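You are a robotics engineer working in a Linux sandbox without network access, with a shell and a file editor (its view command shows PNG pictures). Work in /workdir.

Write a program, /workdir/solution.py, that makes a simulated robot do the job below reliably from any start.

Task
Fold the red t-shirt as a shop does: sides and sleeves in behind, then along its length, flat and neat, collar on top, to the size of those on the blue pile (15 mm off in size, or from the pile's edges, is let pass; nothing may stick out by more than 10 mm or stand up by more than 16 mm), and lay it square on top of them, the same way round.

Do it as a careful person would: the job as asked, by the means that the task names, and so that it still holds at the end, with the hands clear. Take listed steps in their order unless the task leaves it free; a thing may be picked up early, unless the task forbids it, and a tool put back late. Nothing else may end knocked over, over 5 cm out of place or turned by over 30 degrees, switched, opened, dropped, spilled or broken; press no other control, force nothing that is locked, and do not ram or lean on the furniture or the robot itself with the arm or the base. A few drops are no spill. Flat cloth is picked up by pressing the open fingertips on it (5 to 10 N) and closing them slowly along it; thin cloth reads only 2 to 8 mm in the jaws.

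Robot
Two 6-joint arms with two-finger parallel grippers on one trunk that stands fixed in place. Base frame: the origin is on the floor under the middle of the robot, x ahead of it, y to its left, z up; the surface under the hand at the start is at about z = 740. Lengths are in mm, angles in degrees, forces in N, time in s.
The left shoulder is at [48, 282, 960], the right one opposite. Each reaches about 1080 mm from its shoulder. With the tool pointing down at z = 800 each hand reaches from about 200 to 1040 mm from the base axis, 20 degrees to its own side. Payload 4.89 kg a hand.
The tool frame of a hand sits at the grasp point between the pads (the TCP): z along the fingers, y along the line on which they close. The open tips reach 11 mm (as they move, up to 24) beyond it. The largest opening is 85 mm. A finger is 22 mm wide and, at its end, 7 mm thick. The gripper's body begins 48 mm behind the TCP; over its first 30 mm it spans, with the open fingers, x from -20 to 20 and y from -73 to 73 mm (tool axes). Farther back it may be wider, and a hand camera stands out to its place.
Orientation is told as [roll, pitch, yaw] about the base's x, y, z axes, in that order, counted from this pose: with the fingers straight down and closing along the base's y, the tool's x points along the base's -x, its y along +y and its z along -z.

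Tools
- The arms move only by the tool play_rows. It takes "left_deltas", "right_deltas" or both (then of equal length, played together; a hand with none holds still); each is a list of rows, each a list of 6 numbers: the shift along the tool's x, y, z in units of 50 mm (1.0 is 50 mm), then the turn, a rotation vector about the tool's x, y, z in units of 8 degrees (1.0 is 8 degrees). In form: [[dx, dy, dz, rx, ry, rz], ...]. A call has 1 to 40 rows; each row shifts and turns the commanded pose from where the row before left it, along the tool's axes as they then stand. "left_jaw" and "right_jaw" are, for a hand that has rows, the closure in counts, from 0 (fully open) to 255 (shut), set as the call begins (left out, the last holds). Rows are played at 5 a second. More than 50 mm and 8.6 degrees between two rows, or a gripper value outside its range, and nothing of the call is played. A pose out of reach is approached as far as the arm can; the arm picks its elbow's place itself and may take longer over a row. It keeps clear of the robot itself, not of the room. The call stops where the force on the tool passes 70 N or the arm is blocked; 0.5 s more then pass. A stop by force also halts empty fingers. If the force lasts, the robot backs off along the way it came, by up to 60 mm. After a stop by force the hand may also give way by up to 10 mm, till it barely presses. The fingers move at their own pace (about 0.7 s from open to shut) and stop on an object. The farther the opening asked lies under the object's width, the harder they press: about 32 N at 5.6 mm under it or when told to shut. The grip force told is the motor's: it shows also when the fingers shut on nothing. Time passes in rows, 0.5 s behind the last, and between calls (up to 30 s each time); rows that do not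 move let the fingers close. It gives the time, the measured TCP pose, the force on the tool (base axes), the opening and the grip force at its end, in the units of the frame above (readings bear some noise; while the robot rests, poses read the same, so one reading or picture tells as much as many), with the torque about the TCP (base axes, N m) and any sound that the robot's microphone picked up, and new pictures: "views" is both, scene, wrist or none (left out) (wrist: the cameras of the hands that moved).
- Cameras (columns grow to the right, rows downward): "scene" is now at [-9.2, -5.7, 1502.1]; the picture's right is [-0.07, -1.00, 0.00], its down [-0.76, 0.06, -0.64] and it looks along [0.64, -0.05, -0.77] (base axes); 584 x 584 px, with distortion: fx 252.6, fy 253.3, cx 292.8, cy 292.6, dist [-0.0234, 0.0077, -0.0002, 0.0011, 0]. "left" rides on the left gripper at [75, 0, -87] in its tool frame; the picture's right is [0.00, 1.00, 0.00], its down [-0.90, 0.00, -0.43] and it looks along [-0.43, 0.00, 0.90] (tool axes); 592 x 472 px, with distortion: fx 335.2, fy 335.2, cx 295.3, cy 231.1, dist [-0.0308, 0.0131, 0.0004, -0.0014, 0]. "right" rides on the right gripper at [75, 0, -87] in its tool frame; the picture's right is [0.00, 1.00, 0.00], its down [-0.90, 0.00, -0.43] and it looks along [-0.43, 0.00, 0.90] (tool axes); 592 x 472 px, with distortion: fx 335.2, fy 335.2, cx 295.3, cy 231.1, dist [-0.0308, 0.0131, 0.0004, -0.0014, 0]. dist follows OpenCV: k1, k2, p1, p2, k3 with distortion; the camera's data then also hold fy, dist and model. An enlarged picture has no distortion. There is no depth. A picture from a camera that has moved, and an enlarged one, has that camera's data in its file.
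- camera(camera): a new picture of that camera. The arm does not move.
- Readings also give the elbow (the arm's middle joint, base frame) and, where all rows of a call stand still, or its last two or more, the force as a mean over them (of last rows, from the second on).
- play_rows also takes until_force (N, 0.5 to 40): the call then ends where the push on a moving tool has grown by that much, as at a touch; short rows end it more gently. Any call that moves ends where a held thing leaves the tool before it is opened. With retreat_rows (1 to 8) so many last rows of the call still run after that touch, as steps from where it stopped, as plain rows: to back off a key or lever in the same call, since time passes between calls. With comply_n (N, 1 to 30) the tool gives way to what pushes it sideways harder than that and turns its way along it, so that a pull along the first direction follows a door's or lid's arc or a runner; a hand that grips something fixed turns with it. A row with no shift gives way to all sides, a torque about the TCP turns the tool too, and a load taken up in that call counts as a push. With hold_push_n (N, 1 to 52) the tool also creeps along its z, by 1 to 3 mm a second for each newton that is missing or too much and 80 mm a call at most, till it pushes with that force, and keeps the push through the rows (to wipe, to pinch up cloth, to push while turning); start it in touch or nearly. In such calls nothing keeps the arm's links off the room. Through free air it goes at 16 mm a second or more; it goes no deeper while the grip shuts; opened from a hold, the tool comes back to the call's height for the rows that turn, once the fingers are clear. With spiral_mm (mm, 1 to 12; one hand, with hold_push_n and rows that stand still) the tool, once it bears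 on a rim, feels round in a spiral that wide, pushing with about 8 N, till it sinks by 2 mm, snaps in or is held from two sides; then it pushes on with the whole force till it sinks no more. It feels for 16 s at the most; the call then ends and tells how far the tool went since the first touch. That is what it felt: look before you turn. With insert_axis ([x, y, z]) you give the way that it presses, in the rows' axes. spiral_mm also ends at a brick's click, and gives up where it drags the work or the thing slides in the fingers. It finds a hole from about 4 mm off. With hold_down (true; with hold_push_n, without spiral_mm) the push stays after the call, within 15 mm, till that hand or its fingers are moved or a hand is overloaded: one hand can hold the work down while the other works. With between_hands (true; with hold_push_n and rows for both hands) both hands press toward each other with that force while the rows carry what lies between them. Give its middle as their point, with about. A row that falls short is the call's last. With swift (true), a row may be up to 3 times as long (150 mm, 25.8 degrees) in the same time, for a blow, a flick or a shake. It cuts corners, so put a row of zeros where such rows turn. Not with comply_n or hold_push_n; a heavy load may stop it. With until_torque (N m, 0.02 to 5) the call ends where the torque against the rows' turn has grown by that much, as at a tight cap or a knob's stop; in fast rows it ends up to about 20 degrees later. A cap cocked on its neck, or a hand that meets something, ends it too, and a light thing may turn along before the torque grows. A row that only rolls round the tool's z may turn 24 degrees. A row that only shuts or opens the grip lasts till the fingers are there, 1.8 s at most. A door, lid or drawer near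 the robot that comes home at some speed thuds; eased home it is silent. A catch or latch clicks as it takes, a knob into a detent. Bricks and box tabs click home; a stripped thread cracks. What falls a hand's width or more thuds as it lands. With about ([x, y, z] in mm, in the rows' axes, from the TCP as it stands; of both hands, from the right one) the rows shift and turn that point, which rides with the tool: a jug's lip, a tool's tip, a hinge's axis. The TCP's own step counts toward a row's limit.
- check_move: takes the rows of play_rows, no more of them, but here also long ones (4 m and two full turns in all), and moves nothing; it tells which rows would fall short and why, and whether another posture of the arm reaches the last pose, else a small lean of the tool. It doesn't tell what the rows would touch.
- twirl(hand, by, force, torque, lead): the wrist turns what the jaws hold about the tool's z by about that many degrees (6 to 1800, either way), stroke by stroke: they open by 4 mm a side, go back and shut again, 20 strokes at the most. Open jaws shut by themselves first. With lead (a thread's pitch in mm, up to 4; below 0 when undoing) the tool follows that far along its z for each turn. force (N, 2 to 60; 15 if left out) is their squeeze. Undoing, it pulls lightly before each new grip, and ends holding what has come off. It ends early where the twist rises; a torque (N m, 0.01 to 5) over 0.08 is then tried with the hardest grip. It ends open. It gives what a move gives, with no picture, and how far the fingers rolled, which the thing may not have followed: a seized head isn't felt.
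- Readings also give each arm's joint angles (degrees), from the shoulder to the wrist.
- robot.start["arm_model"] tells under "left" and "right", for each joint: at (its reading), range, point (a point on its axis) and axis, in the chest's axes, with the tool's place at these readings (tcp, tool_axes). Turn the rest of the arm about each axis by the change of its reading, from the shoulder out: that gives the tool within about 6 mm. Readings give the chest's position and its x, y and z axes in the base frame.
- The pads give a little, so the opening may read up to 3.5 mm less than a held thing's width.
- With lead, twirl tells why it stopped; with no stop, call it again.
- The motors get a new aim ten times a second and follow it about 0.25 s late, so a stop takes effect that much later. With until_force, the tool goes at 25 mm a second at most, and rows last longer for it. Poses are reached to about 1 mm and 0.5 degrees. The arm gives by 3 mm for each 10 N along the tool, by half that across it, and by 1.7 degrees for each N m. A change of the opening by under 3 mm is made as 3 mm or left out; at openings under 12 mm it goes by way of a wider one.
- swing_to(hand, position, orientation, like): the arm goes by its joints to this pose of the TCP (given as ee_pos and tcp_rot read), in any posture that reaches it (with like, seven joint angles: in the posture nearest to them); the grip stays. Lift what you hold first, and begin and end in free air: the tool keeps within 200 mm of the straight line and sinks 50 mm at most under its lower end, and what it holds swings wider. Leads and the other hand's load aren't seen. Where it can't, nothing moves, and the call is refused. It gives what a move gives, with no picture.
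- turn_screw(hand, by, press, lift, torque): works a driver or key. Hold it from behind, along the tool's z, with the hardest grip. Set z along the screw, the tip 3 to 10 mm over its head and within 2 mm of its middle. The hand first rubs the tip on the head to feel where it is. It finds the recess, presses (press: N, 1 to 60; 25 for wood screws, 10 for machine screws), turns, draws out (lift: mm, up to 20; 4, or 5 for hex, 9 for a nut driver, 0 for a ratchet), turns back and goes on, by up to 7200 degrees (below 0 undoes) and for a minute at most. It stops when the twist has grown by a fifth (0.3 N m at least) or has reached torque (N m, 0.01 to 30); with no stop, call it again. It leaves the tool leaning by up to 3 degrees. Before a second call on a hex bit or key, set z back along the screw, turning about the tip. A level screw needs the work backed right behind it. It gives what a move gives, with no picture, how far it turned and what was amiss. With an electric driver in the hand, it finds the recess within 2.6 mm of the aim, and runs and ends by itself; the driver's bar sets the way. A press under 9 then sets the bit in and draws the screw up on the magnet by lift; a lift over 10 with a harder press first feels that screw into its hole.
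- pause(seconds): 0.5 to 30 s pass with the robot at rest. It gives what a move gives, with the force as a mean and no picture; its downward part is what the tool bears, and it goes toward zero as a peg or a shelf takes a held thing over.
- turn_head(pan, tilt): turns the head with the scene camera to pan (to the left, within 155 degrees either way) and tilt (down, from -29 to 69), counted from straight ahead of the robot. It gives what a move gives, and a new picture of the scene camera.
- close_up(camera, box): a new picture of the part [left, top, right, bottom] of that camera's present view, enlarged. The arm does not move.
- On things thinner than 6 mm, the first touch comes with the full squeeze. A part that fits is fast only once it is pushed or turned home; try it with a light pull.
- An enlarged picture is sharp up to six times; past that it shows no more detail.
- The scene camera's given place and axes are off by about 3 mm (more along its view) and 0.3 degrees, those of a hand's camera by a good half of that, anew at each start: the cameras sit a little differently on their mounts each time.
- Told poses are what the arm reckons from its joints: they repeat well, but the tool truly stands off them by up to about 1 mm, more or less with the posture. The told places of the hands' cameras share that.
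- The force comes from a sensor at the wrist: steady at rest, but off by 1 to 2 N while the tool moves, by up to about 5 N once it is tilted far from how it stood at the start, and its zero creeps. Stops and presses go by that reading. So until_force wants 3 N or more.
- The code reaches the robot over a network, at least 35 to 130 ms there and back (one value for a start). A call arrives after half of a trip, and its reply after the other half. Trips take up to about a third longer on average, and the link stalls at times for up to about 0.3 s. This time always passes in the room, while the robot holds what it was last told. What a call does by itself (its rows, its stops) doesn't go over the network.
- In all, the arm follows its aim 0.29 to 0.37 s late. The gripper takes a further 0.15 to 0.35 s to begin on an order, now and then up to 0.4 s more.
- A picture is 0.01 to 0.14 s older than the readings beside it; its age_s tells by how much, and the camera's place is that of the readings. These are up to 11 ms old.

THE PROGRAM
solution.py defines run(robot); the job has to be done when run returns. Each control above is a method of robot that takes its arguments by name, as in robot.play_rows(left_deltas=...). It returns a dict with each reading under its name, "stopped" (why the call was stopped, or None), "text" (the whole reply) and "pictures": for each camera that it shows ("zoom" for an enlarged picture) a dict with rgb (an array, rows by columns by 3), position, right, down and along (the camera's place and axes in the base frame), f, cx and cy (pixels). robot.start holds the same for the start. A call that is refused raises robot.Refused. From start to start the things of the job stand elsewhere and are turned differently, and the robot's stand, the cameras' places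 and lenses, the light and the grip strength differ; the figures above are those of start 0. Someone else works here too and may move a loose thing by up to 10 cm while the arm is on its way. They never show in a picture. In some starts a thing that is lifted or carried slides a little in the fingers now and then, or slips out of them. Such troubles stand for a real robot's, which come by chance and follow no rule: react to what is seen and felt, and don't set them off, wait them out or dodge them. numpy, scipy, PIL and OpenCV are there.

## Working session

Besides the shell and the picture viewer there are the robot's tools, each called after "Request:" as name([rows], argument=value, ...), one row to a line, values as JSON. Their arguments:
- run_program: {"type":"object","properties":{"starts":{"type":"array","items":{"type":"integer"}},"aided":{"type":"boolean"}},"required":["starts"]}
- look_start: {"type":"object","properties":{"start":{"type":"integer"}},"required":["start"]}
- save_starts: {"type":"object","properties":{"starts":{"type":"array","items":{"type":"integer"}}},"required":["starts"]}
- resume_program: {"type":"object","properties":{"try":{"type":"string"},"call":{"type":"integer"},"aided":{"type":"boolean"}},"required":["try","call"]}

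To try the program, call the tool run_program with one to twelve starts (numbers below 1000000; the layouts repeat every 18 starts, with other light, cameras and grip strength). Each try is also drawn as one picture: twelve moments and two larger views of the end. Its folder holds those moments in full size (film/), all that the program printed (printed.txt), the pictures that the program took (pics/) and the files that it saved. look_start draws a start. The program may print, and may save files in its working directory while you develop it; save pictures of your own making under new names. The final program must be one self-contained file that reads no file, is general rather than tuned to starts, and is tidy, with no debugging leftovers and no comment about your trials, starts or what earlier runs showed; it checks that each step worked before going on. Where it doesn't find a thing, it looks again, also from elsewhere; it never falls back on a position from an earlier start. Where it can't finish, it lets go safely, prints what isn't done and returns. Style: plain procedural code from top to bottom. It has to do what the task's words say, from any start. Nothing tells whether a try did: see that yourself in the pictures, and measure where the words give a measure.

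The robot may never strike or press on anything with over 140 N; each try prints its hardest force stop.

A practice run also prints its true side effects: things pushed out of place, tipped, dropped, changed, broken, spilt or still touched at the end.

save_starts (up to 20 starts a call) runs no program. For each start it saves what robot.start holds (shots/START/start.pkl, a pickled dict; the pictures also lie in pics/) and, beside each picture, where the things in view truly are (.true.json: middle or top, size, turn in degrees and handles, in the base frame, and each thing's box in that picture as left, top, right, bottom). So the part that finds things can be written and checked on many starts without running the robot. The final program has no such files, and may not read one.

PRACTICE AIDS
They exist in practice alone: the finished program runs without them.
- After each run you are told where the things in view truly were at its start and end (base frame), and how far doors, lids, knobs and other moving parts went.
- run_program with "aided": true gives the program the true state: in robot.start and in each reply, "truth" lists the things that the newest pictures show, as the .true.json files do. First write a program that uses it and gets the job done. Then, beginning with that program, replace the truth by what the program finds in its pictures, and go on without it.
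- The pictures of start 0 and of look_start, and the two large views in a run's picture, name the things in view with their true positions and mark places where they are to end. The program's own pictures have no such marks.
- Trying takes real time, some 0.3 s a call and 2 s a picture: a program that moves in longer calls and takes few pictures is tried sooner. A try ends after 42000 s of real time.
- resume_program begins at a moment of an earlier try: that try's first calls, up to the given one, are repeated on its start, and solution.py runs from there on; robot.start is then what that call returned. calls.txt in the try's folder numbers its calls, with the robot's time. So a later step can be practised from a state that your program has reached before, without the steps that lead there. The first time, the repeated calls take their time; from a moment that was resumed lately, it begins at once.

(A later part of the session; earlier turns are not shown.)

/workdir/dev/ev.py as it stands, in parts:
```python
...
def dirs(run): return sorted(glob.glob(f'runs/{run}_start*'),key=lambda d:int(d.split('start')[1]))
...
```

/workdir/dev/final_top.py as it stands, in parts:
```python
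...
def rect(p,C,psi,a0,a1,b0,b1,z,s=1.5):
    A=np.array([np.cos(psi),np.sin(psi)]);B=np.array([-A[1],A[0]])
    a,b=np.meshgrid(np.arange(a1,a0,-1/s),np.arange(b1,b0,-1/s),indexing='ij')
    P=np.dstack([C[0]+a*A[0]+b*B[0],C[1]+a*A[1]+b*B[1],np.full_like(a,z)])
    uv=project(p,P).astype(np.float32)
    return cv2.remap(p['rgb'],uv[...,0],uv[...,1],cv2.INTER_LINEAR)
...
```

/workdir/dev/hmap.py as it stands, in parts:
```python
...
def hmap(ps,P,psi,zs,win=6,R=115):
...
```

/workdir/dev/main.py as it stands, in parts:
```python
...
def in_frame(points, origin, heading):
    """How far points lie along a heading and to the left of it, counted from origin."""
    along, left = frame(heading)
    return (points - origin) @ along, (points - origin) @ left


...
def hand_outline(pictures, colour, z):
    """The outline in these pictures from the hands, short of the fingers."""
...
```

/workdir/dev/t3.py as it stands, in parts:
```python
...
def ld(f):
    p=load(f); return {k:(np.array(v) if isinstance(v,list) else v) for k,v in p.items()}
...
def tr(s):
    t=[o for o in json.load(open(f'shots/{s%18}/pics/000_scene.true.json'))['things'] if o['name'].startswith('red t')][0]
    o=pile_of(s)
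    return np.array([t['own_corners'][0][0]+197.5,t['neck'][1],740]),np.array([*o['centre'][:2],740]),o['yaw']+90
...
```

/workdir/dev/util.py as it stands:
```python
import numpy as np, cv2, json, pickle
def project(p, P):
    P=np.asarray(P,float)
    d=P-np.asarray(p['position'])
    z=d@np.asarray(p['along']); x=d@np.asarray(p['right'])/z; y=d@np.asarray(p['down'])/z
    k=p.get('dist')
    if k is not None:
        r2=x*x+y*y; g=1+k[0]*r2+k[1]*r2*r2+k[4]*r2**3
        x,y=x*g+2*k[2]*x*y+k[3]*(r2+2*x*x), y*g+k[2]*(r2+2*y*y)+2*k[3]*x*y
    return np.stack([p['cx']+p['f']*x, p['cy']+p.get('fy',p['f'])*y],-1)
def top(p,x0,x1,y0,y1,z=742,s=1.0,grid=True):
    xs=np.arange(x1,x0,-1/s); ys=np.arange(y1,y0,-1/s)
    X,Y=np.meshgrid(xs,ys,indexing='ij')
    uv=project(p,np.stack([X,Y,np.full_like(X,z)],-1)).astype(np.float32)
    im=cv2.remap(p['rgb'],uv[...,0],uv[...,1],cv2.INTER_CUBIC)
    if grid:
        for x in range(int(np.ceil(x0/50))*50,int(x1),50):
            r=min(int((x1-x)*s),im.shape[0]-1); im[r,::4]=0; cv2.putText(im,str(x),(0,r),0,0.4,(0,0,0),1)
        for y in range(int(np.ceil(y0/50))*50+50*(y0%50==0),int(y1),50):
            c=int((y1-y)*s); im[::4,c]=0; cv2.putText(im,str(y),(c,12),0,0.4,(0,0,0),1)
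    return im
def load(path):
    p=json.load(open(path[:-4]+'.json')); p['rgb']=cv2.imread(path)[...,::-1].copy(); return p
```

Request:
run_program(starts=[200,201,202,203,204,205,206,207,208,209,210,211], aided=false)

```text
start 200: the program ran to its end; ended at 85 s after 41 calls; force stops 0; side effects: none; picture: runs/015_start200/film.png
truly, at the start (base frame, mm): red t-shirt middle [715.0, -15.0, 742.0], its own corners (two of the hem, then the upper outer ends) [[510.0, 136.0, 742.0], [510.0, -166.0, 743.0], [816.0, -245.0, 743.0], [816.0, 215.0, 743.0]], the middle of its top edge [895.0, -15.0, 742.0], 100% lying open; folded blue t-shirt middle [588.0, -289.0, 770.0], turned -88.0 degrees; folded blue t-shirt middle [594.0, -283.0, 750.0], turned -91.0 degrees; yellow knob middle [682.0, -485.0, 755.0], turned -90.0 degrees; pink knob middle [620.0, -485.0, 755.0], turned -90.0 degrees; green knob middle [744.0, -485.0, 755.0], turned -90.0 degrees; thumb nut middle [815.0, -485.0, 749.0], turned -90.0 degrees; pink napkin middle [617.0, 420.0, 746.0], its own corners [[503.0, 511.0, 744.0], [516.0, 267.0, 753.0], [619.0, 494.0, 745.0], [752.0, 526.0, 744.0]], 66% lying open; thumb nut middle [877.0, -485.0, 749.0], turned -90.0 degrees; heart ring middle [625.0, -595.0, 758.0], turned -78.0 degrees
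truly, at the end (base frame, mm): red t-shirt middle [583.0, -291.0, 792.0], its own corners (two of the hem, then the upper outer ends) [[664.0, -253.0, 788.0], [662.0, -311.0, 791.0], [642.0, -270.0, 792.0], [635.0, -307.0, 797.0]], the middle of its top edge [683.0, -291.0, 782.0], 30% lying open; folded blue t-shirt middle [588.0, -289.0, 770.0], turned -88.0 degrees; folded blue t-shirt middle [593.0, -283.0, 750.0], turned -91.0 degrees; yellow knob middle [682.0, -485.0, 755.0], turned -90.0 degrees; pink knob middle [620.0, -485.0, 755.0], turned -90.0 degrees; green knob middle [744.0, -485.0, 755.0], turned -90.0 degrees; thumb nut middle [815.0, -485.0, 749.0], turned -90.0 degrees; heart ring middle [625.0, -595.0, 758.0], turned -78.0 degrees; thumb nut middle [877.0, -485.0, 749.0], turned -90.0 degrees; pink napkin middle [617.0, 420.0, 746.0], its own corners [[503.0, 511.0, 744.0], [516.0, 267.0, 753.0], [619.0, 494.0, 745.0], [752.0, 526.0, 744.0]], 66% lying open
Done: the shirt lies folded, 200 x 192 mm on a pile of 198 x 179 mm, its edges within 6 mm.

start 201: the program ran to its end; ended at 85 s after 41 calls; force stops 0; side effects: none; picture: runs/015_start201/film.png
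truly, at the start (base frame, mm): red t-shirt middle [615.0, -65.0, 742.0], its own corners (two of the hem, then the upper outer ends) [[410.0, 86.0, 742.0], [410.0, -215.0, 743.0], [716.0, -295.0, 743.0], [716.0, 166.0, 743.0]], the middle of its top edge [795.0, -65.0, 742.0], 100% lying open; folded blue t-shirt middle [497.0, -349.0, 770.0], turned -86.0 degrees; folded blue t-shirt middle [503.0, -342.0, 750.0], turned -88.0 degrees; yellow knob middle [582.0, -535.0, 755.0], turned -90.0 degrees; green knob middle [644.0, -535.0, 755.0], turned -90.0 degrees; pink knob middle [520.0, -535.0, 755.0], turned -90.0 degrees; pink napkin middle [517.0, 370.0, 746.0], its own corners [[403.0, 461.0, 744.0], [416.0, 218.0, 753.0], [519.0, 444.0, 745.0], [652.0, 476.0, 744.0]], 66% lying open; thumb nut middle [715.0, -535.0, 749.0], turned -90.0 degrees; napkin tray middle [800.0, 380.0, 749.0], turned -90.0 degrees; thumb nut middle [777.0, -535.0, 749.0], turned -90.0 degrees; heart ring middle [525.0, -645.0, 758.0], turned -78.0 degrees
truly, at the end (base frame, mm): red t-shirt middle [487.0, -352.0, 793.0], its own corners (two of the hem, then the upper outer ends) [[559.0, -330.0, 793.0], [554.0, -349.0, 791.0], [539.0, -343.0, 791.0], [534.0, -382.0, 802.0]], the middle of its top edge [593.0, -352.0, 782.0], 29% lying open; folded blue t-shirt middle [497.0, -349.0, 770.0], turned -86.0 degrees; folded blue t-shirt middle [502.0, -342.0, 750.0], turned -88.0 degrees; yellow knob middle [582.0, -535.0, 755.0], turned -90.0 degrees; pink knob middle [520.0, -535.0, 755.0], turned -90.0 degrees; green knob middle [644.0, -535.0, 755.0], turned -90.0 degrees; thumb nut middle [715.0, -535.0, 749.0], turned -90.0 degrees; heart ring middle [525.0, -645.0, 758.0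], turned -78.0 degrees; thumb nut middle [777.0, -535.0, 749.0], turned -90.0 degrees; pink napkin middle [517.0, 370.0, 746.0], its own corners [[403.0, 461.0, 744.0], [416.0, 218.0, 753.0], [519.0, 444.0, 745.0], [652.0, 476.0, 744.0]], 66% lying open
Done: the shirt lies folded, 201 x 177 mm on a pile of 199 x 180 mm, its edges within 3 mm.

start 202: the program ran to its end; ended at 81 s after 41 calls; force stops 0; side effects: none; picture: runs/015_start202/film.png
truly, at the start (base frame, mm): red t-shirt middle [665.0, 35.0, 742.0], its own corners (two of the hem, then the upper outer ends) [[460.0, 186.0, 742.0], [460.0, -116.0, 743.0], [766.0, -195.0, 743.0], [766.0, 265.0, 743.0]], the middle of its top edge [845.0, 35.0, 742.0], 100% lying open; folded blue t-shirt middle [536.0, -236.0, 770.0], turned -89.0 degrees; folded blue t-shirt middle [541.0, -230.0, 750.0], turned -91.0 degrees; pink knob middle [570.0, -435.0, 755.0], turned -90.0 degrees; yellow knob middle [632.0, -435.0, 755.0], turned -90.0 degrees; green knob middle [694.0, -435.0, 755.0], turned -90.0 degrees; pink napkin middle [567.0, 470.0, 746.0], its own corners [[453.0, 561.0, 744.0], [466.0, 317.0, 753.0], [569.0, 544.0, 745.0], [702.0, 576.0, 744.0]], 66% lying open; thumb nut middle [765.0, -435.0, 749.0], turned -90.0 degrees; heart ring middle [575.0, -545.0, 758.0], turned -78.0 degrees; napkin tray middle [850.0, 480.0, 749.0], turned -90.0 degrees; thumb nut middle [827.0, -435.0, 749.0], turned -90.0 degrees
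truly, at the end (base frame, mm): red t-shirt middle [523.0, -240.0, 793.0], its own corners (two of the hem, then the upper outer ends) [[607.0, -204.0, 790.0], [581.0, -250.0, 794.0], [560.0, -237.0, 785.0], [565.0, -283.0, 804.0]], the middle of its top edge [628.0, -239.0, 782.0], 29% lying open; folded blue t-shirt middle [536.0, -236.0, 770.0], turned -89.0 degrees; folded blue t-shirt middle [541.0, -230.0, 750.0], turned -91.0 degrees; pink knob middle [570.0, -435.0, 755.0], turned -90.0 degrees; yellow knob middle [632.0, -435.0, 755.0], turned -90.0 degrees; green knob middle [694.0, -435.0, 755.0], turned -90.0 degrees; thumb nut middle [765.0, -435.0, 749.0], turned -90.0 degrees; heart ring middle [575.0, -545.0, 758.0], turned -78.0 degrees; thumb nut middle [827.0, -435.0, 749.0], turned -90.0 degrees; pink napkin middle [567.0, 470.0, 746.0], its own corners [[453.0, 561.0, 744.0], [466.0, 317.0, 753.0], [569.0, 544.0, 745.0], [702.0, 576.0, 744.0]], 66% lying open
Done: the shirt lies folded, 203 x 175 mm on a pile of 199 x 179 mm, its edges within 3 mm.

start 203: the program ran to its end; ended at 85 s after 42 calls; force stops 0; side effects: none; picture: runs/015_start203/film.png
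truly, at the start (base frame, mm): red t-shirt middle [665.0, -15.0, 742.0], its own corners (two of the hem, then the upper outer ends) [[460.0, 136.0, 742.0], [460.0, -166.0, 743.0], [766.0, -245.0, 743.0], [766.0, 215.0, 743.0]], the middle of its top edge [845.0, -15.0, 742.0], 100% lying open; folded blue t-shirt middle [531.0, -291.0, 770.0], turned -90.0 degrees; folded blue t-shirt middle [537.0, -285.0, 750.0], turned -93.0 degrees; pink knob middle [570.0, -485.0, 755.0], turned -90.0 degrees; yellow knob middle [632.0, -485.0, 755.0], turned -90.0 degrees; green knob middle [694.0, -485.0, 755.0], turned -90.0 degrees; pink napkin middle [567.0, 420.0, 746.0], its own corners [[453.0, 511.0, 744.0], [466.0, 267.0, 753.0], [569.0, 494.0, 745.0], [702.0, 526.0, 744.0]], 66% lying open; thumb nut middle [765.0, -485.0, 749.0], turned -90.0 degrees; heart ring middle [575.0, -595.0, 758.0], turned -78.0 degrees; thumb nut middle [827.0, -485.0, 749.0], turned -90.0 degrees
truly, at the end (base frame, mm): red t-shirt middle [520.0, -294.0, 792.0], its own corners (two of the hem, then the upper outer ends) [[602.0, -273.0, 792.0], [587.0, -298.0, 796.0], [567.0, -287.0, 790.0], [559.0, -326.0, 795.0]], the middle of its top edge [621.0, -302.0, 782.0], 28% lying open; folded blue t-shirt middle [530.0, -291.0, 770.0], turned -90.0 degrees; folded blue t-shirt middle [536.0, -285.0, 750.0], turned -92.0 degrees; pink knob middle [570.0, -485.0, 755.0], turned -90.0 degrees; yellow knob middle [632.0, -485.0, 755.0], turned -90.0 degrees; green knob middle [694.0, -485.0, 755.0], turned -90.0 degrees; thumb nut middle [765.0, -485.0, 749.0], turned -90.0 degrees; heart ring middle [575.0, -595.0, 758.0], turned -78.0 degrees; thumb nut middle [827.0, -485.0, 749.0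], turned -90.0 degrees; pink napkin middle [567.0, 420.0, 746.0], its own corners [[453.0, 511.0, 744.0], [466.0, 267.0, 753.0], [569.0, 494.0, 745.0], [702.0, 526.0, 744.0]], 66% lying open
Done: the shirt lies folded, 200 x 173 mm on a pile of 198 x 179 mm, its edges within 4 mm.

start 204: the program ran to its end; ended at 81 s after 41 calls; force stops 0; side effects: none; picture: runs/015_start204/film.png
truly, at the start (base frame, mm): red t-shirt middle [665.0, -65.0, 742.0], its own corners (two of the hem, then the upper outer ends) [[460.0, 86.0, 742.0], [460.0, -216.0, 743.0], [766.0, -295.0, 743.0], [766.0, 165.0, 743.0]], the middle of its top edge [845.0, -65.0, 742.0], 100% lying open; folded blue t-shirt middle [554.0, -337.0, 770.0], turned -86.0 degrees; folded blue t-shirt middle [560.0, -331.0, 750.0], turned -88.0 degrees; pink napkin middle [567.0, 370.0, 746.0], its own corners [[453.0, 461.0, 744.0], [466.0, 217.0, 753.0], [569.0, 444.0, 745.0], [702.0, 476.0, 744.0]], 66% lying open; pink knob middle [570.0, -535.0, 755.0], turned -90.0 degrees; yellow knob middle [632.0, -535.0, 755.0], turned -90.0 degrees; green knob middle [694.0, -535.0, 755.0], turned -90.0 degrees; napkin tray middle [850.0, 380.0, 749.0], turned -90.0 degrees
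truly, at the end (base frame, mm): red t-shirt middle [550.0, -339.0, 792.0], its own corners (two of the hem, then the upper outer ends) [[632.0, -286.0, 790.0], [620.0, -351.0, 791.0], [610.0, -329.0, 796.0], [599.0, -348.0, 802.0]], the middle of its top edge [652.0, -333.0, 782.0], 30% lying open; folded blue t-shirt middle [555.0, -338.0, 770.0], turned -85.0 degrees; folded blue t-shirt middle [560.0, -331.0, 750.0], turned -88.0 degrees; yellow knob middle [632.0, -535.0, 755.0], turned -90.0 degrees; pink knob middle [570.0, -535.0, 755.0], turned -90.0 degrees; green knob middle [694.0, -535.0, 755.0], turned -90.0 degrees; thumb nut middle [765.0, -535.0, 749.0], turned -90.0 degrees; heart ring middle [575.0, -645.0, 758.0], turned -78.0 degrees; thumb nut middle [827.0, -535.0, 749.0], turned -90.0 degrees; pink napkin middle [567.0, 370.0, 746.0], its own corners [[453.0, 461.0, 744.0], [466.0, 217.0, 753.0], [569.0, 444.0, 745.0], [702.0, 476.0, 744.0]], 66% lying open
Done: the shirt lies folded, 203 x 182 mm on a pile of 200 x 180 mm, its edges within 5 mm.

start 205: the program ran to its end; ended at 86 s after 41 calls; force stops 0; side effects: none; picture: runs/015_start205/film.png
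truly, at the start (base frame, mm): red t-shirt middle [715.0, 35.0, 742.0], its own corners (two of the hem, then the upper outer ends) [[510.0, 186.0, 742.0], [510.0, -115.0, 743.0], [816.0, -195.0, 743.0], [816.0, 266.0, 743.0]], the middle of its top edge [895.0, 35.0, 742.0], 100% lying open; folded blue t-shirt middle [605.0, -235.0, 770.0], turned -85.0 degrees; yellow knob middle [682.0, -435.0, 755.0], turned -90.0 degrees; green knob middle [744.0, -435.0, 755.0], turned -90.0 degrees; pink napkin middle [617.0, 470.0, 746.0], its own corners [[503.0, 561.0, 744.0], [516.0, 318.0, 753.0], [619.0, 544.0, 745.0], [752.0, 576.0, 744.0]], 66% lying open; pink knob middle [620.0, -435.0, 755.0], turned -90.0 degrees; folded blue t-shirt middle [611.0, -229.0, 750.0], turned -88.0 degrees; thumb nut middle [815.0, -435.0, 749.0], turned -90.0 degrees; thumb nut middle [877.0, -435.0, 749.0], turned -90.0 degrees; heart ring middle [625.0, -545.0, 758.0], turned -78.0 degrees; onigiri press base middle [750.0, -630.0, 797.0], turned -90.0 degrees; triangle ring middle [629.0, -630.0, 758.0], turned -99.0 degrees; napkin tray middle [900.0, 480.0, 749.0], turned -90.0 degrees; mould plate middle [865.0, -630.0, 748.0], turned -88.0 degrees
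truly, at the end (base frame, mm): red t-shirt middle [596.0, -240.0, 791.0], its own corners (two of the hem, then the upper outer ends) [[668.0, -208.0, 797.0], [671.0, -253.0, 788.0], [653.0, -224.0, 790.0], [643.0, -262.0, 800.0]], the middle of its top edge [698.0, -235.0, 782.0], 30% lying open; folded blue t-shirt middle [605.0, -235.0, 770.0], turned -85.0 degrees; folded blue t-shirt middle [611.0, -229.0, 750.0], turned -88.0 degrees; yellow knob middle [682.0, -435.0, 755.0], turned -90.0 degrees; pink knob middle [620.0, -435.0, 755.0], turned -90.0 degrees; green knob middle [744.0, -435.0, 755.0], turned -90.0 degrees; thumb nut middle [815.0, -435.0, 749.0], turned -90.0 degrees; heart ring middle [625.0, -545.0, 758.0], turned -78.0 degrees; thumb nut middle [877.0, -435.0, 749.0], turned -90.0 degrees; pink napkin middle [617.0, 470.0, 746.0], its own corners [[503.0, 561.0, 744.0], [516.0, 318.0, 753.0], [619.0, 544.0, 745.0], [752.0, 576.0, 744.0]], 66% lying open
Done: the shirt lies folded, 202 x 190 mm on a pile of 200 x 180 mm, its edges within 10 mm.

start 206: the program ran to its end; ended at 92 s after 43 calls; force stops 0; side effects: none; picture: runs/015_start206/film.png
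truly, at the start (base frame, mm): red t-shirt middle [715.0, -15.0, 742.0], its own corners (two of the hem, then the upper outer ends) [[510.0, 136.0, 742.0], [510.0, -166.0, 743.0], [816.0, -245.0, 743.0], [816.0, 215.0, 743.0]], the middle of its top edge [895.0, -15.0, 742.0], 100% lying open; folded blue t-shirt middle [599.0, -283.0, 770.0], turned -86.0 degrees; folded blue t-shirt middle [604.0, -277.0, 750.0], turned -89.0 degrees; pink napkin middle [617.0, 420.0, 746.0], its own corners [[503.0, 511.0, 744.0], [516.0, 267.0, 753.0], [619.0, 494.0, 745.0], [752.0, 526.0, 744.0]], 66% lying open; pink knob middle [620.0, -485.0, 755.0], turned -90.0 degrees; yellow knob middle [682.0, -485.0, 755.0], turned -90.0 degrees; green knob middle [744.0, -485.0, 755.0], turned -90.0 degrees; heart ring middle [625.0, -595.0, 758.0], turned -78.0 degrees; thumb nut middle [815.0, -485.0, 749.0], turned -90.0 degrees
truly, at the end (base frame, mm): red t-shirt middle [593.0, -286.0, 791.0], its own corners (two of the hem, then the upper outer ends) [[667.0, -245.0, 788.0], [676.0, -306.0, 789.0], [642.0, -256.0, 786.0], [643.0, -301.0, 793.0]], the middle of its top edge [695.0, -286.0, 782.0], 30% lying open; folded blue t-shirt middle [598.0, -284.0, 770.0], turned -86.0 degrees; folded blue t-shirt middle [604.0, -277.0, 750.0], turned -89.0 degrees; yellow knob middle [682.0, -485.0, 755.0], turned -90.0 degrees; pink knob middle [620.0, -485.0, 755.0], turned -90.0 degrees; green knob middle [744.0, -485.0, 755.0], turned -90.0 degrees; thumb nut middle [815.0, -485.0, 749.0], turned -90.0 degrees; heart ring middle [625.0, -595.0, 758.0], turned -78.0 degrees; thumb nut middle [877.0, -485.0, 749.0], turned -90.0 degrees; pink napkin middle [617.0, 420.0,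 746.0], its own corners [[503.0, 511.0, 744.0], [516.0, 267.0, 753.0], [619.0, 494.0, 745.0], [752.0, 526.0, 744.0]], 66% lying open
Done: the shirt lies folded, 201 x 192 mm on a pile of 199 x 179 mm, its edges within 12 mm.

start 207: the program ran to its end; ended at 91 s after 41 calls; force stops 0; side effects: none; picture: runs/015_start207/film.png
truly, at the start (base frame, mm): red t-shirt middle [615.0, -65.0, 742.0], its own corners (two of the hem, then the upper outer ends) [[410.0, 86.0, 742.0], [410.0, -216.0, 743.0], [716.0, -295.0, 743.0], [716.0, 165.0, 743.0]], the middle of its top edge [795.0, -65.0, 742.0], 100% lying open; folded blue t-shirt middle [498.0, -340.0, 770.0], turned -98.0 degrees; folded blue t-shirt middle [504.0, -335.0, 750.0], turned -100.0 degrees; pink napkin middle [517.0, 370.0, 746.0], its own corners [[403.0, 461.0, 744.0], [416.0, 217.0, 753.0], [519.0, 444.0, 745.0], [652.0, 476.0, 744.0]], 66% lying open; pink knob middle [520.0, -535.0, 755.0], turned -90.0 degrees; yellow knob middle [582.0, -535.0, 755.0], turned -90.0 degrees; green knob middle [644.0, -535.0, 755.0], turned -90.0 degrees; napkin tray middle [800.0, 380.0, 749.0], turned -90.0 degrees; thumb nut middle [715.0, -535.0, 749.0], turned -90.0 degrees; thumb nut middle [777.0, -535.0, 749.0], turned -90.0 degrees; heart ring middle [525.0, -645.0, 758.0], turned -78.0 degrees
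truly, at the end (base frame, mm): red t-shirt middle [489.0, -342.0, 792.0], its own corners (two of the hem, then the upper outer ends) [[574.0, -323.0, 794.0], [566.0, -368.0, 787.0], [543.0, -319.0, 790.0], [527.0, -376.0, 803.0]], the middle of its top edge [585.0, -363.0, 782.0], 29% lying open; folded blue t-shirt middle [497.0, -340.0, 770.0], turned -98.0 degrees; folded blue t-shirt middle [503.0, -335.0, 750.0], turned -100.0 degrees; pink knob middle [520.0, -535.0, 755.0], turned -90.0 degrees; yellow knob middle [582.0, -535.0, 755.0], turned -90.0 degrees; green knob middle [644.0, -535.0, 755.0], turned -90.0 degrees; thumb nut middle [715.0, -535.0, 749.0], turned -90.0 degrees; heart ring middle [525.0, -645.0, 758.0], turned -78.0 degrees; thumb nut middle [777.0, -535.0, 749.0], turned -90.0 degrees; pink napkin middle [517.0, 370.0, 746.0], its own corners [[403.0, 461.0, 744.0], [416.0, 217.0, 753.0], [519.0, 444.0, 745.0], [652.0, 476.0, 744.0]], 66% lying open; triangle ring middle [529.0, -731.0, 758.0], turned -99.0 degrees
Done: the shirt lies folded, 197 x 188 mm on a pile of 200 x 181 mm, its edges within 9 mm.

start 208: the program ran to its end; ended at 93 s after 43 calls; force stops 0; side effects: none; picture: runs/015_start208/film.png
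truly, at the start (base frame, mm): red t-shirt middle [665.0, -65.0, 742.0], its own corners (two of the hem, then the upper outer ends) [[460.0, 86.0, 742.0], [460.0, -215.0, 743.0], [766.0, -295.0, 743.0], [766.0, 166.0, 743.0]], the middle of its top edge [845.0, -65.0, 742.0], 100% lying open; folded blue t-shirt middle [547.0, -323.0, 770.0], turned -88.0 degrees; folded blue t-shirt middle [552.0, -316.0, 750.0], turned -91.0 degrees; yellow knob middle [632.0, -535.0, 755.0], turned -90.0 degrees; green knob middle [694.0, -535.0, 755.0], turned -90.0 degrees; pink knob middle [570.0, -535.0, 755.0], turned -90.0 degrees; pink napkin middle [567.0, 370.0, 746.0], its own corners [[453.0, 461.0, 744.0], [466.0, 218.0, 753.0], [569.0, 444.0, 745.0], [702.0, 476.0, 744.0]], 66% lying open; thumb nut middle [765.0, -535.0, 749.0], turned -90.0 degrees; thumb nut middle [827.0, -535.0, 749.0], turned -90.0 degrees; heart ring middle [575.0, -645.0, 758.0], turned -78.0 degrees
truly, at the end (base frame, mm): red t-shirt middle [538.0, -321.0, 791.0], its own corners (two of the hem, then the upper outer ends) [[610.0, -280.0, 791.0], [614.0, -336.0, 789.0], [589.0, -297.0, 786.0], [590.0, -334.0, 798.0]], the middle of its top edge [640.0, -321.0, 782.0], 31% lying open; folded blue t-shirt middle [547.0, -323.0, 770.0], turned -88.0 degrees; folded blue t-shirt middle [552.0, -317.0, 750.0], turned -91.0 degrees; yellow knob middle [632.0, -535.0, 755.0], turned -90.0 degrees; pink knob middle [570.0, -535.0, 755.0], turned -90.0 degrees; green knob middle [694.0, -535.0, 755.0], turned -90.0 degrees; thumb nut middle [765.0, -535.0, 749.0], turned -90.0 degrees; heart ring middle [575.0, -645.0, 758.0], turned -78.0 degrees; pink napkin middle [567.0, 370.0, 746.0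], its own corners [[453.0, 461.0, 744.0], [466.0, 218.0, 753.0], [569.0, 444.0, 745.0], [702.0, 476.0, 744.0]], 66% lying open; thumb nut middle [827.0, -535.0, 749.0], turned -90.0 degrees
Done: the shirt lies folded, 203 x 191 mm on a pile of 199 x 180 mm, its edges within 8 mm.

start 209: the program ran to its end; ended at 85 s after 42 calls; force stops 0; side effects: none; picture: runs/015_start209/film.png
truly, at the start (base frame, mm): red t-shirt middle [665.0, 85.0, 742.0], its own corners (two of the hem, then the upper outer ends) [[460.0, 236.0, 742.0], [460.0, -65.0, 743.0], [766.0, -145.0, 743.0], [766.0, 316.0, 743.0]], the middle of its top edge [845.0, 85.0, 742.0], 100% lying open; folded blue t-shirt middle [550.0, -175.0, 770.0], turned -83.0 degrees; folded blue t-shirt middle [555.0, -169.0, 750.0], turned -86.0 degrees; yellow knob middle [632.0, -385.0, 755.0], turned -90.0 degrees; pink knob middle [570.0, -385.0, 755.0], turned -90.0 degrees; green knob middle [694.0, -385.0, 755.0], turned -90.0 degrees; pink napkin middle [567.0, 520.0, 746.0], its own corners [[453.0, 611.0, 744.0], [466.0, 368.0, 753.0], [569.0, 594.0, 745.0], [702.0, 626.0, 744.0]], 66% lying open; napkin tray middle [850.0, 530.0, 749.0], turned -90.0 degrees; thumb nut middle [765.0, -385.0, 749.0], turned -90.0 degrees; thumb nut middle [827.0, -385.0, 749.0], turned -90.0 degrees; heart ring middle [575.0, -495.0, 758.0], turned -78.0 degrees; blue cup lid middle [820.0, 690.0, 755.0], turned -90.0 degrees
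truly, at the end (base frame, mm): red t-shirt middle [546.0, -178.0, 792.0], its own corners (two of the hem, then the upper outer ends) [[625.0, -132.0, 791.0], [622.0, -196.0, 791.0], [612.0, -169.0, 791.0], [593.0, -199.0, 798.0]], the middle of its top edge [647.0, -165.0, 781.0], 30% lying open; folded blue t-shirt middle [550.0, -175.0, 770.0], turned -84.0 degrees; folded blue t-shirt middle [555.0, -169.0, 750.0], turned -86.0 degrees; yellow knob middle [632.0, -385.0, 755.0], turned -90.0 degrees; pink knob middle [570.0, -385.0, 755.0], turned -90.0 degrees; green knob middle [694.0, -385.0, 755.0], turned -90.0 degrees; thumb nut middle [765.0, -385.0, 749.0], turned -90.0 degrees; heart ring middle [575.0, -495.0, 758.0], turned -78.0 degrees; thumb nut middle [827.0, -385.0, 749.0], turned -90.0 degrees; pink napkin middle [567.0, 520.0, 746.0], its own corners [[453.0, 611.0, 744.0], [466.0, 368.0, 753.0], [569.0, 594.0, 745.0], [702.0, 626.0, 744.0]], 66% lying open
Done: the shirt lies folded, 203 x 185 mm on a pile of 199 x 180 mm, its edges within 6 mm.

start 210: the program ran to its end; ended at 82 s after 41 calls; force stops 0; side effects: none; picture: runs/015_start210/film.png
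truly, at the start (base frame, mm): red t-shirt middle [615.0, -65.0, 742.0], its own corners (two of the hem, then the upper outer ends) [[410.0, 86.0, 742.0], [410.0, -215.0, 743.0], [716.0, -295.0, 743.0], [716.0, 166.0, 743.0]], the middle of its top edge [795.0, -65.0, 742.0], 100% lying open; folded blue t-shirt middle [508.0, -332.0, 770.0], turned -88.0 degrees; folded blue t-shirt middle [513.0, -326.0, 750.0], turned -90.0 degrees; yellow knob middle [582.0, -535.0, 755.0], turned -90.0 degrees; green knob middle [644.0, -535.0, 755.0], turned -90.0 degrees; pink knob middle [520.0, -535.0, 755.0], turned -90.0 degrees; pink napkin middle [517.0, 370.0, 746.0], its own corners [[403.0, 461.0, 744.0], [416.0, 218.0, 753.0], [519.0, 444.0, 745.0], [652.0, 476.0, 744.0]], 66% lying open; thumb nut middle [715.0, -535.0, 749.0], turned -90.0 degrees; napkin tray middle [800.0, 380.0, 749.0], turned -90.0 degrees; thumb nut middle [777.0, -535.0, 749.0], turned -90.0 degrees; heart ring middle [525.0, -645.0, 758.0], turned -78.0 degrees
truly, at the end (base frame, mm): red t-shirt middle [498.0, -337.0, 792.0], its own corners (two of the hem, then the upper outer ends) [[577.0, -302.0, 792.0], [567.0, -335.0, 789.0], [548.0, -316.0, 792.0], [545.0, -361.0, 796.0]], the middle of its top edge [602.0, -340.0, 782.0], 30% lying open; folded blue t-shirt middle [507.0, -332.0, 770.0], turned -88.0 degrees; folded blue t-shirt middle [513.0, -326.0, 750.0], turned -90.0 degrees; yellow knob middle [582.0, -535.0, 755.0], turned -90.0 degrees; pink knob middle [520.0, -535.0, 755.0], turned -90.0 degrees; green knob middle [644.0, -535.0, 755.0], turned -90.0 degrees; thumb nut middle [715.0, -535.0, 749.0], turned -90.0 degrees; heart ring middle [525.0, -645.0, 758.0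], turned -78.0 degrees; thumb nut middle [777.0, -535.0, 749.0], turned -90.0 degrees; pink napkin middle [517.0, 370.0, 746.0], its own corners [[403.0, 461.0, 744.0], [416.0, 218.0, 753.0], [519.0, 444.0, 745.0], [652.0, 476.0, 744.0]], 66% lying open
Done: the shirt lies folded, 202 x 188 mm on a pile of 198 x 179 mm, its edges within 12 mm.

start 211: the program ran to its end; ended at 94 s after 43 calls; force stops 0; side effects: none; picture: runs/015_start211/film.png
truly, at the start (base frame, mm): red t-shirt middle [615.0, -15.0, 742.0], its own corners (two of the hem, then the upper outer ends) [[410.0, 136.0, 742.0], [410.0, -166.0, 743.0], [716.0, -245.0, 743.0], [716.0, 215.0, 743.0]], the middle of its top edge [795.0, -15.0, 742.0], 100% lying open; folded blue t-shirt middle [498.0, -295.0, 770.0], turned -84.0 degrees; folded blue t-shirt middle [503.0, -288.0, 750.0], turned -87.0 degrees; pink napkin middle [517.0, 420.0, 746.0], its own corners [[403.0, 511.0, 744.0], [416.0, 267.0, 753.0], [519.0, 494.0, 745.0], [652.0, 526.0, 744.0]], 66% lying open; yellow knob middle [582.0, -485.0, 755.0], turned -90.0 degrees; napkin tray middle [800.0, 430.0, 749.0], turned -90.0 degrees; pink knob middle [520.0, -485.0, 755.0], turned -90.0 degrees; green knob middle [644.0, -485.0, 755.0], turned -90.0 degrees; thumb nut middle [715.0, -485.0, 749.0], turned -90.0 degrees; thumb nut middle [777.0, -485.0, 749.0], turned -90.0 degrees
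truly, at the end (base frame, mm): red t-shirt middle [488.0, -303.0, 792.0], its own corners (two of the hem, then the upper outer ends) [[569.0, -259.0, 786.0], [561.0, -321.0, 794.0], [542.0, -307.0, 792.0], [533.0, -327.0, 796.0]], the middle of its top edge [592.0, -297.0, 782.0], 29% lying open; folded blue t-shirt middle [498.0, -295.0, 770.0], turned -84.0 degrees; folded blue t-shirt middle [503.0, -288.0, 750.0], turned -86.0 degrees; yellow knob middle [582.0, -485.0, 755.0], turned -90.0 degrees; pink knob middle [520.0, -485.0, 755.0], turned -90.0 degrees; green knob middle [644.0, -485.0, 755.0], turned -90.0 degrees; thumb nut middle [715.0, -485.0, 749.0], turned -90.0 degrees; heart ring middle [525.0, -595.0, 758.0], turned -78.0 degrees; thumb nut middle [777.0, -485.0, 749.0], turned -90.0 degrees; pink napkin middle [517.0, 420.0, 746.0], its own corners [[403.0, 511.0, 744.0], [416.0, 267.0, 753.0], [519.0, 494.0, 745.0], [652.0, 526.0, 744.0]], 66% lying open
Done: the shirt lies folded, 204 x 179 mm on a pile of 199 x 180 mm, its edges within 4 mm.
```

```bash
cd /workdir && ls runs/015_start200 runs/015_start200/pics runs/015_start200/film && cat runs/015_start200/printed.txt && cat dev/final_top.py dev/hmap.py dev/ev.py && sed -n 1,60p dev/t3.py
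```

```text
runs/015_start200:
calls.txt
film
film.png
pics
printed.txt
solution.py

runs/015_start200/film:
00_0s.png
01_0s.png
02_2s.png
03_11s.png
04_27s.png
05_38s.png
06_49s.png
07_55s.png
08_66s.png
09_77s.png
10_83s.png
11_85s.png

runs/015_start200/pics:
000_left.json
000_left.png
000_right.json
000_right.png
000_scene.json
000_scene.png
001_scene.json
001_scene.png
002_scene.json
002_scene.png
003_left.json
003_left.png
003_right.json
003_right.png
003_scene.json
003_scene.png
004_left.json
004_left.png
004_right.json
004_right.png
004_scene.json
004_scene.png
005_left.json
005_left.png
005_right.json
005_right.png
006_left.json
006_left.png
006_right.json
006_right.png
014_left.json
014_left.png
014_right.json
014_right.png
020_left.json
020_left.png
020_right.json
020_right.png
023_left.json
023_left.png
023_right.json
023_right.png
031_scene.json
031_scene.png
032_left.json
032_left.png
032_right.json
032_right.png
051_left.json
051_left.png
051_right.json
051_right.png
051_scene.json
051_scene.png
052_left.json
052_left.png
052_right.json
052_right.png
052_scene.json
052_scene.png
Done: the shirt lies folded, 200 x 192 mm on a pile of 198 x 179 mm, its edges within 6 mm.
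import sys,glob,json; sys.path.insert(0,'dev')
from util import *
def rect(p,C,psi,a0,a1,b0,b1,z,s=1.5):
    A=np.array([np.cos(psi),np.sin(psi)]);B=np.array([-A[1],A[0]])
    a,b=np.meshgrid(np.arange(a1,a0,-1/s),np.arange(b1,b0,-1/s),indexing='ij')
    P=np.dstack([C[0]+a*A[0]+b*B[0],C[1]+a*A[1]+b*B[1],np.full_like(a,z)])
    uv=project(p,P).astype(np.float32)
    return cv2.remap(p['rgb'],uv[...,0],uv[...,1],cv2.INTER_LINEAR)
def pile_of(s):
    t=json.load(open(f'shots/{s%18}/pics/000_scene.true.json'))['things']
    return max((o for o in t if o['name'].startswith('folded blue')),key=lambda o:o['centre'][2])
if __name__=='__main__':
    run,kind,idx=sys.argv[1],sys.argv[2],int(sys.argv[3]); ims=[]
    for d in sorted(glob.glob(f'runs/{run}_start*'),key=lambda d:int(d.split('start')[1])):
        s=int(d.split('start')[1]); o=pile_of(s)
        p=load(sorted(glob.glob(f'{d}/pics/*_{kind}.png'))[idx])
        im=rect(p,o['centre'],np.radians(o['yaw']+90),-135,135,-135,135,float(sys.argv[4]) if len(sys.argv)>4 else 795)
        for m,c in ((0,(0,0,0)),(10,(255,255,255))):
            cv2.rectangle(im,(int((135-90-m)*1.5),int((135-99.5-m)*1.5)),(int((135+90+m)*1.5),int((135+99.5+m)*1.5)),c,1)
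        cv2.putText(im,str(s),(3,18),0,0.6,(0,0,0),2); ims.append(im)
    while len(ims)%4: ims.append(ims[0]*0)
    cv2.imwrite('dev/t.png',np.vstack([np.hstack(ims[i:i+4]) for i in range(0,len(ims),4)])[...,::-1])
# hmap.py run tagA tagB : dense height maps above the pile's top
from t3 import *
def tex(p,s1,s2):
    g=np.log(p['rgb'].astype(np.float32)+10)@np.float32([.3,.4,.3])
    return cv2.GaussianBlur(g,(0,0),s1)-cv2.GaussianBlur(g,(0,0),s2)
def hmap(ps,P,psi,zs,win=6,R=115):
    A,B=frame(psi); a,b=np.mgrid[R:-R:-1.,R:-R:-1.]; Q=P*[1,1,0]+a[...,None]*A+b[...,None]*B
    T=[tex(p,.6,3) for p in ps]; S=[]; G=lambda x:cv2.GaussianBlur(x,(0,0),win)
    for z in zs:
        w=[]
        for p,t in zip(ps,T):
            uv=project(p,Q+UP*z).astype(np.float32); w.append(cv2.remap(t,uv[...,0],uv[...,1],cv2.INTER_LINEAR))
        S.append(np.mean([G(w[0]*x)/np.sqrt(G(w[0]**2)*G(x**2)+1e-14) for x in w[1:]],0))
    S=np.array(S); return zs[S.argmax(0)],S.max(0)
if __name__=='__main__':
  run=sys.argv[1]; ims=[]
  for d in dirs(run):
    s=int(d.split('start')[1]); C,P,psi=tr(s)
    try: ps=[ld(f'{d}/my_{t}.png') for t in sys.argv[2:]]
    except FileNotFoundError: continue
    z,c=hmap(ps,P,psi,np.arange(772,825,1.)); t=truth(d,sys.argv[2].rsplit('_',1)[0])
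    im=cv2.applyColorMap(np.clip((z-781)*255/40,0,255).astype(np.uint8),cv2.COLORMAP_JET); im[c<.3]=0
    im=cv2.resize(im,None,fx=1.5,fy=1.5,interpolation=cv2.INTER_NEAREST)
    cv2.rectangle(im,(int(25*1.5),int(15.5*1.5)),(int(205*1.5),int(214.5*1.5)),(255,255,255),1)
    k=np.zeros_like(z,bool); k[25:205,35:195]=1; k&=c>.3
    cv2.putText(im,'%d top %d med %.0f'%(s,t['top_z']-781,np.median(z[k])-781),(3,16),0,0.55,(255,255,255),2); ims.append(im)
  while len(ims)%4: ims.append(ims[0]*0)
  out=np.vstack([np.hstack(ims[i:i+4]) for i in range(0,len(ims),4)])
  bar=cv2.applyColorMap(np.tile(np.linspace(0,255,out.shape[1]).astype(np.uint8),(20,1)),cv2.COLORMAP_JET)
  for h in range(0,40,5): cv2.putText(bar,str(h),(h*out.shape[1]//40,15),0,.5,(255,255,255),2)
  cv2.imwrite('dev/t.png',np.vstack([out,bar]))
# ev.py run tag cam z : top-down pictures in the true pile frame
import sys,glob,json,os; sys.path.insert(0,'dev')
from util import *
from final_top import rect,pile_of
def truth(d,tag,name='red'):
    o=None
    for l in open(d+'/log.txt'):
        if l.startswith('TRUTH '+tag+' '):
            t=json.loads(l.split(' ',2)[2])
            if t['name'].startswith(name): o=t
    return o
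def dirs(run): return sorted(glob.glob(f'runs/{run}_start*'),key=lambda d:int(d.split('start')[1]))
if __name__=='__main__':
    run,tag,z=sys.argv[1],sys.argv[2],float(sys.argv[3]); ims=[]; S=1.7
    for d in dirs(run):
        s=int(d.split('start')[1]); o=pile_of(s)
        if not os.path.exists(f'{d}/my_{tag}.png'): continue
        p=load(f'{d}/my_{tag}.png')
        im=rect(p,o['centre'],np.radians(o['yaw']+90),-125,125,-125,125,z,S)
        for m,c in ((0,(0,0,0)),(10,(255,255,255))):
            cv2.rectangle(im,(int((125-90-m)*S),int((125-99.5-m)*S)),(int((125+90+m)*S),int((125+99.5+m)*S)),c,1)
        t=truth(d,tag.rsplit('_',1)[0])
        cv2.putText(im,str(s)+(' top %d'%(t['top_z']-781) if t else ''),(3,18),0,0.6,(0,0,0),2); ims.append(im)
    while len(ims)%4: ims.append(ims[0]*0)
    cv2.imwrite('dev/t.png',np.vstack([np.hstack(ims[i:i+4]) for i in range(0,len(ims),4)])[...,::-1])
import sys,glob,json,pickle; sys.path.insert(0,'dev')
from util import *
from final_top import pile_of,rect
from ev import truth,dirs
g={}; exec(open('dev/main.py').read(),g); globals().update({k:v for k,v in g.items() if k[0]!='_'})
def ld(f):
    p=load(f); return {k:(np.array(v) if isinstance(v,list) else v) for k,v in p.items()}
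def pics(d,tag,cams=HANDS): reading['pictures']={h:ld(f'{d}/my_{tag}_{h}.png') for h in cams}
def tr(s):
    t=[o for o in json.load(open(f'shots/{s%18}/pics/000_scene.true.json'))['things'] if o['name'].startswith('red t')][0]
    o=pile_of(s)
    return np.array([t['own_corners'][0][0]+197.5,t['neck'][1],740]),np.array([*o['centre'][:2],740]),o['yaw']+90
def show(b,C,h): return 'None' if b is None else '%5.1f %5.1f %5.1f L%5.1f W%5.1f'%(*in_frame(b.centre,C,h),b.heading-h,b.length,b.width)
if __name__=='__main__':
  E=[]
  for f in sorted(glob.glob('shots/*/start.pkl'),key=lambda f:int(f.split('/')[1])):
    s=int(f.split('/')[1]); reading.update(pickle.load(open(f,'rb'))); C,P,psi=tr(s)
    a,b=scene_box('red'),scene_box('blue')
    if a is None or b is None: print(s,a,b); continue
    E.append([*(a.centre-C)[:2],a.heading,a.length,a.width,*(b.centre-P)[:2],b.heading-psi,b.length,b.width])
  print(np.min(E,0).round(1),np.max(E,0).round(1),sep='\n')
  for d in dirs('005'):
    s=int(d.split('start')[1]); C,P,psi=tr(s)
    pics(d,'hover1'); sh=fit_box(hand_outline('red',743),0,(.02,.5)); u,v=in_frame(sh.points,C,0)
    pics(d,'survey'); b=fit_box(hand_outline('blue',772,['right']),0,(.25,.8))
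    pics(d,'flap'); W=C+[-47.5,72,0]; uu,vv=in_frame(hand_outline('red',743,['right']),W,65); e=vv[(uu+12>-171-5)&(vv+90>-40)]+90
    pics(d,'strip'); st=fit_box(hand_outline('red',746),65,(.05,.8))
    pics(d,'top'); a,c=in_frame(hand_outline('red',796,['right']),P,psi)
    print(s,'shirt',show(sh,C,0),'sh %.1f reach %.1f'%(u[abs(v-90)<3].max()+197.5,v.max()),'| pile',show(b,P,psi),'| e %d %.1f'%(len(e),np.percentile(e,85)),'| strip',show(st,W,65),'| top',np.round([a.min(),a.max(),c.min(),c.max()]))
```

View /workdir/runs/015_start200/film.png

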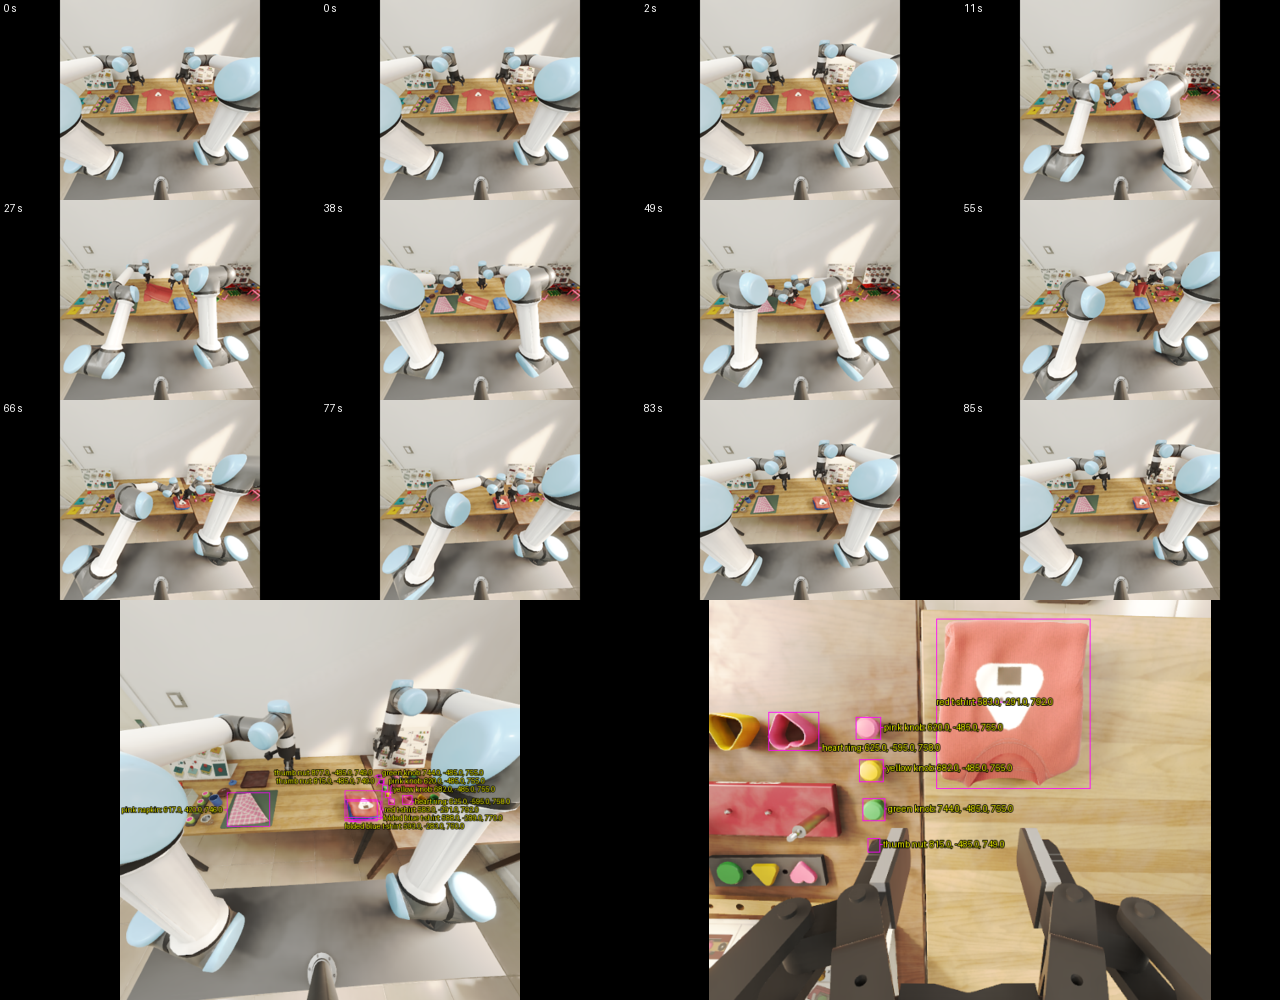

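```bash
cd /workdir && cat > dev/ev2.py <<'EOF'
# ev2.py run : top views, edge measures and height maps of unaided runs, in the true pile frame
from t3 import *
from hmap import hmap
run=sys.argv[1]; tops=[]; hs=[]; S=1.5
for d in dirs(run):
    s=int(d.split('start')[1]); C,P,psi=tr(s)
    fs=sorted(glob.glob(f'{d}/pics/*_right.png'))[-2:]
    ps=[ld(f) for f in fs]
    z,c=hmap(ps,P,psi,np.arange(772,830,1.))
    k=np.zeros_like(z,bool); k[25:205,35:195]=1; k&=c>.4
    med=np.median(z[k]); zz=ndimage.median_filter(np.where(c>.4,z,med),9)
    pts=hand_outline(ps,'red',796)
    u,v=in_frame(pts,P,psi)
    hull=cv2.minAreaRect(np.c_[u,v].astype(np.float32))
    ang=(hull[2]+45)%90-45
    print(s,'over: collar %5.1f fold %5.1f left %5.1f right %5.1f | size %.0f x %.0f | minrect %.0f x %.0f ang %.1f | med %.0f p99 %.0f max %.0f'%(u.max()-99.5,-u.min()-99.5,v.max()-90,-v.min()-90,np.ptp(u),np.ptp(v),max(hull[1]),min(hull[1]),ang,med-781,np.percentile(zz[k],99)-781,zz[k].max()-781))
    im=(rect(ps[0],P,np.radians(psi),-125,125,-125,125,797,S)//2+rect(ps[1],P,np.radians(psi),-125,125,-125,125,797,S)//2) if len(sys.argv)>2 else rect(ps[1],P,np.radians(psi),-125,125,-125,125,797,S)
    for m,col in ((0,(0,0,0)),(10,(255,255,255))):
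        cv2.rectangle(im,(int((125-90-m)*S),int((125-99.5-m)*S)),(int((125+90+m)*S),int((125+99.5+m)*S)),col,1)
    cv2.putText(im,str(s),(3,18),0,0.6,(0,0,0),2); tops.append(im)
    h=cv2.applyColorMap(np.clip((z-781)*255/40,0,255).astype(np.uint8),cv2.COLORMAP_JET); h[c<.3]=0
    h=cv2.resize(h,None,fx=1.5,fy=1.5,interpolation=cv2.INTER_NEAREST)
    cv2.rectangle(h,(int(25*1.5),int(15.5*1.5)),(int(205*1.5),int(214.5*1.5)),(255,255,255),1)
    cv2.putText(h,'%d med %.0f'%(s,med-781),(3,16),0,0.55,(255,255,255),2); hs.append(h)
def sheet(ims):
    while len(ims)%4: ims.append(ims[0]*0)
    return np.vstack([np.hstack(ims[i:i+4]) for i in range(0,len(ims),4)])
cv2.imwrite(f'dev/top_{run}.png',sheet(tops)[...,::-1])
out=sheet(hs)
bar=cv2.applyColorMap(np.tile(np.linspace(0,255,out.shape[1]).astype(np.uint8),(20,1)),cv2.COLORMAP_JET)
for h in range(0,40,5): cv2.putText(bar,str(h),(h*out.shape[1]//40,15),0,.5,(255,255,255),2)
cv2.imwrite(f'dev/h_{run}.png',np.vstack([out,bar]))
EOF
PYTHONPATH=dev python3 dev/ev2.py 015
```

```text
Traceback (most recent call last):
  File "/workdir/dev/ev2.py", line 2, in <module>
    from t3 import *
  File "/workdir/dev/t3.py", line 2, in <module>
    from util import *
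  File "/workdir/dev/util.py", line 1, in <module>
    import numpy as np, cv2, json, pickle
ModuleNotFoundError: No module named 'cv2'
```

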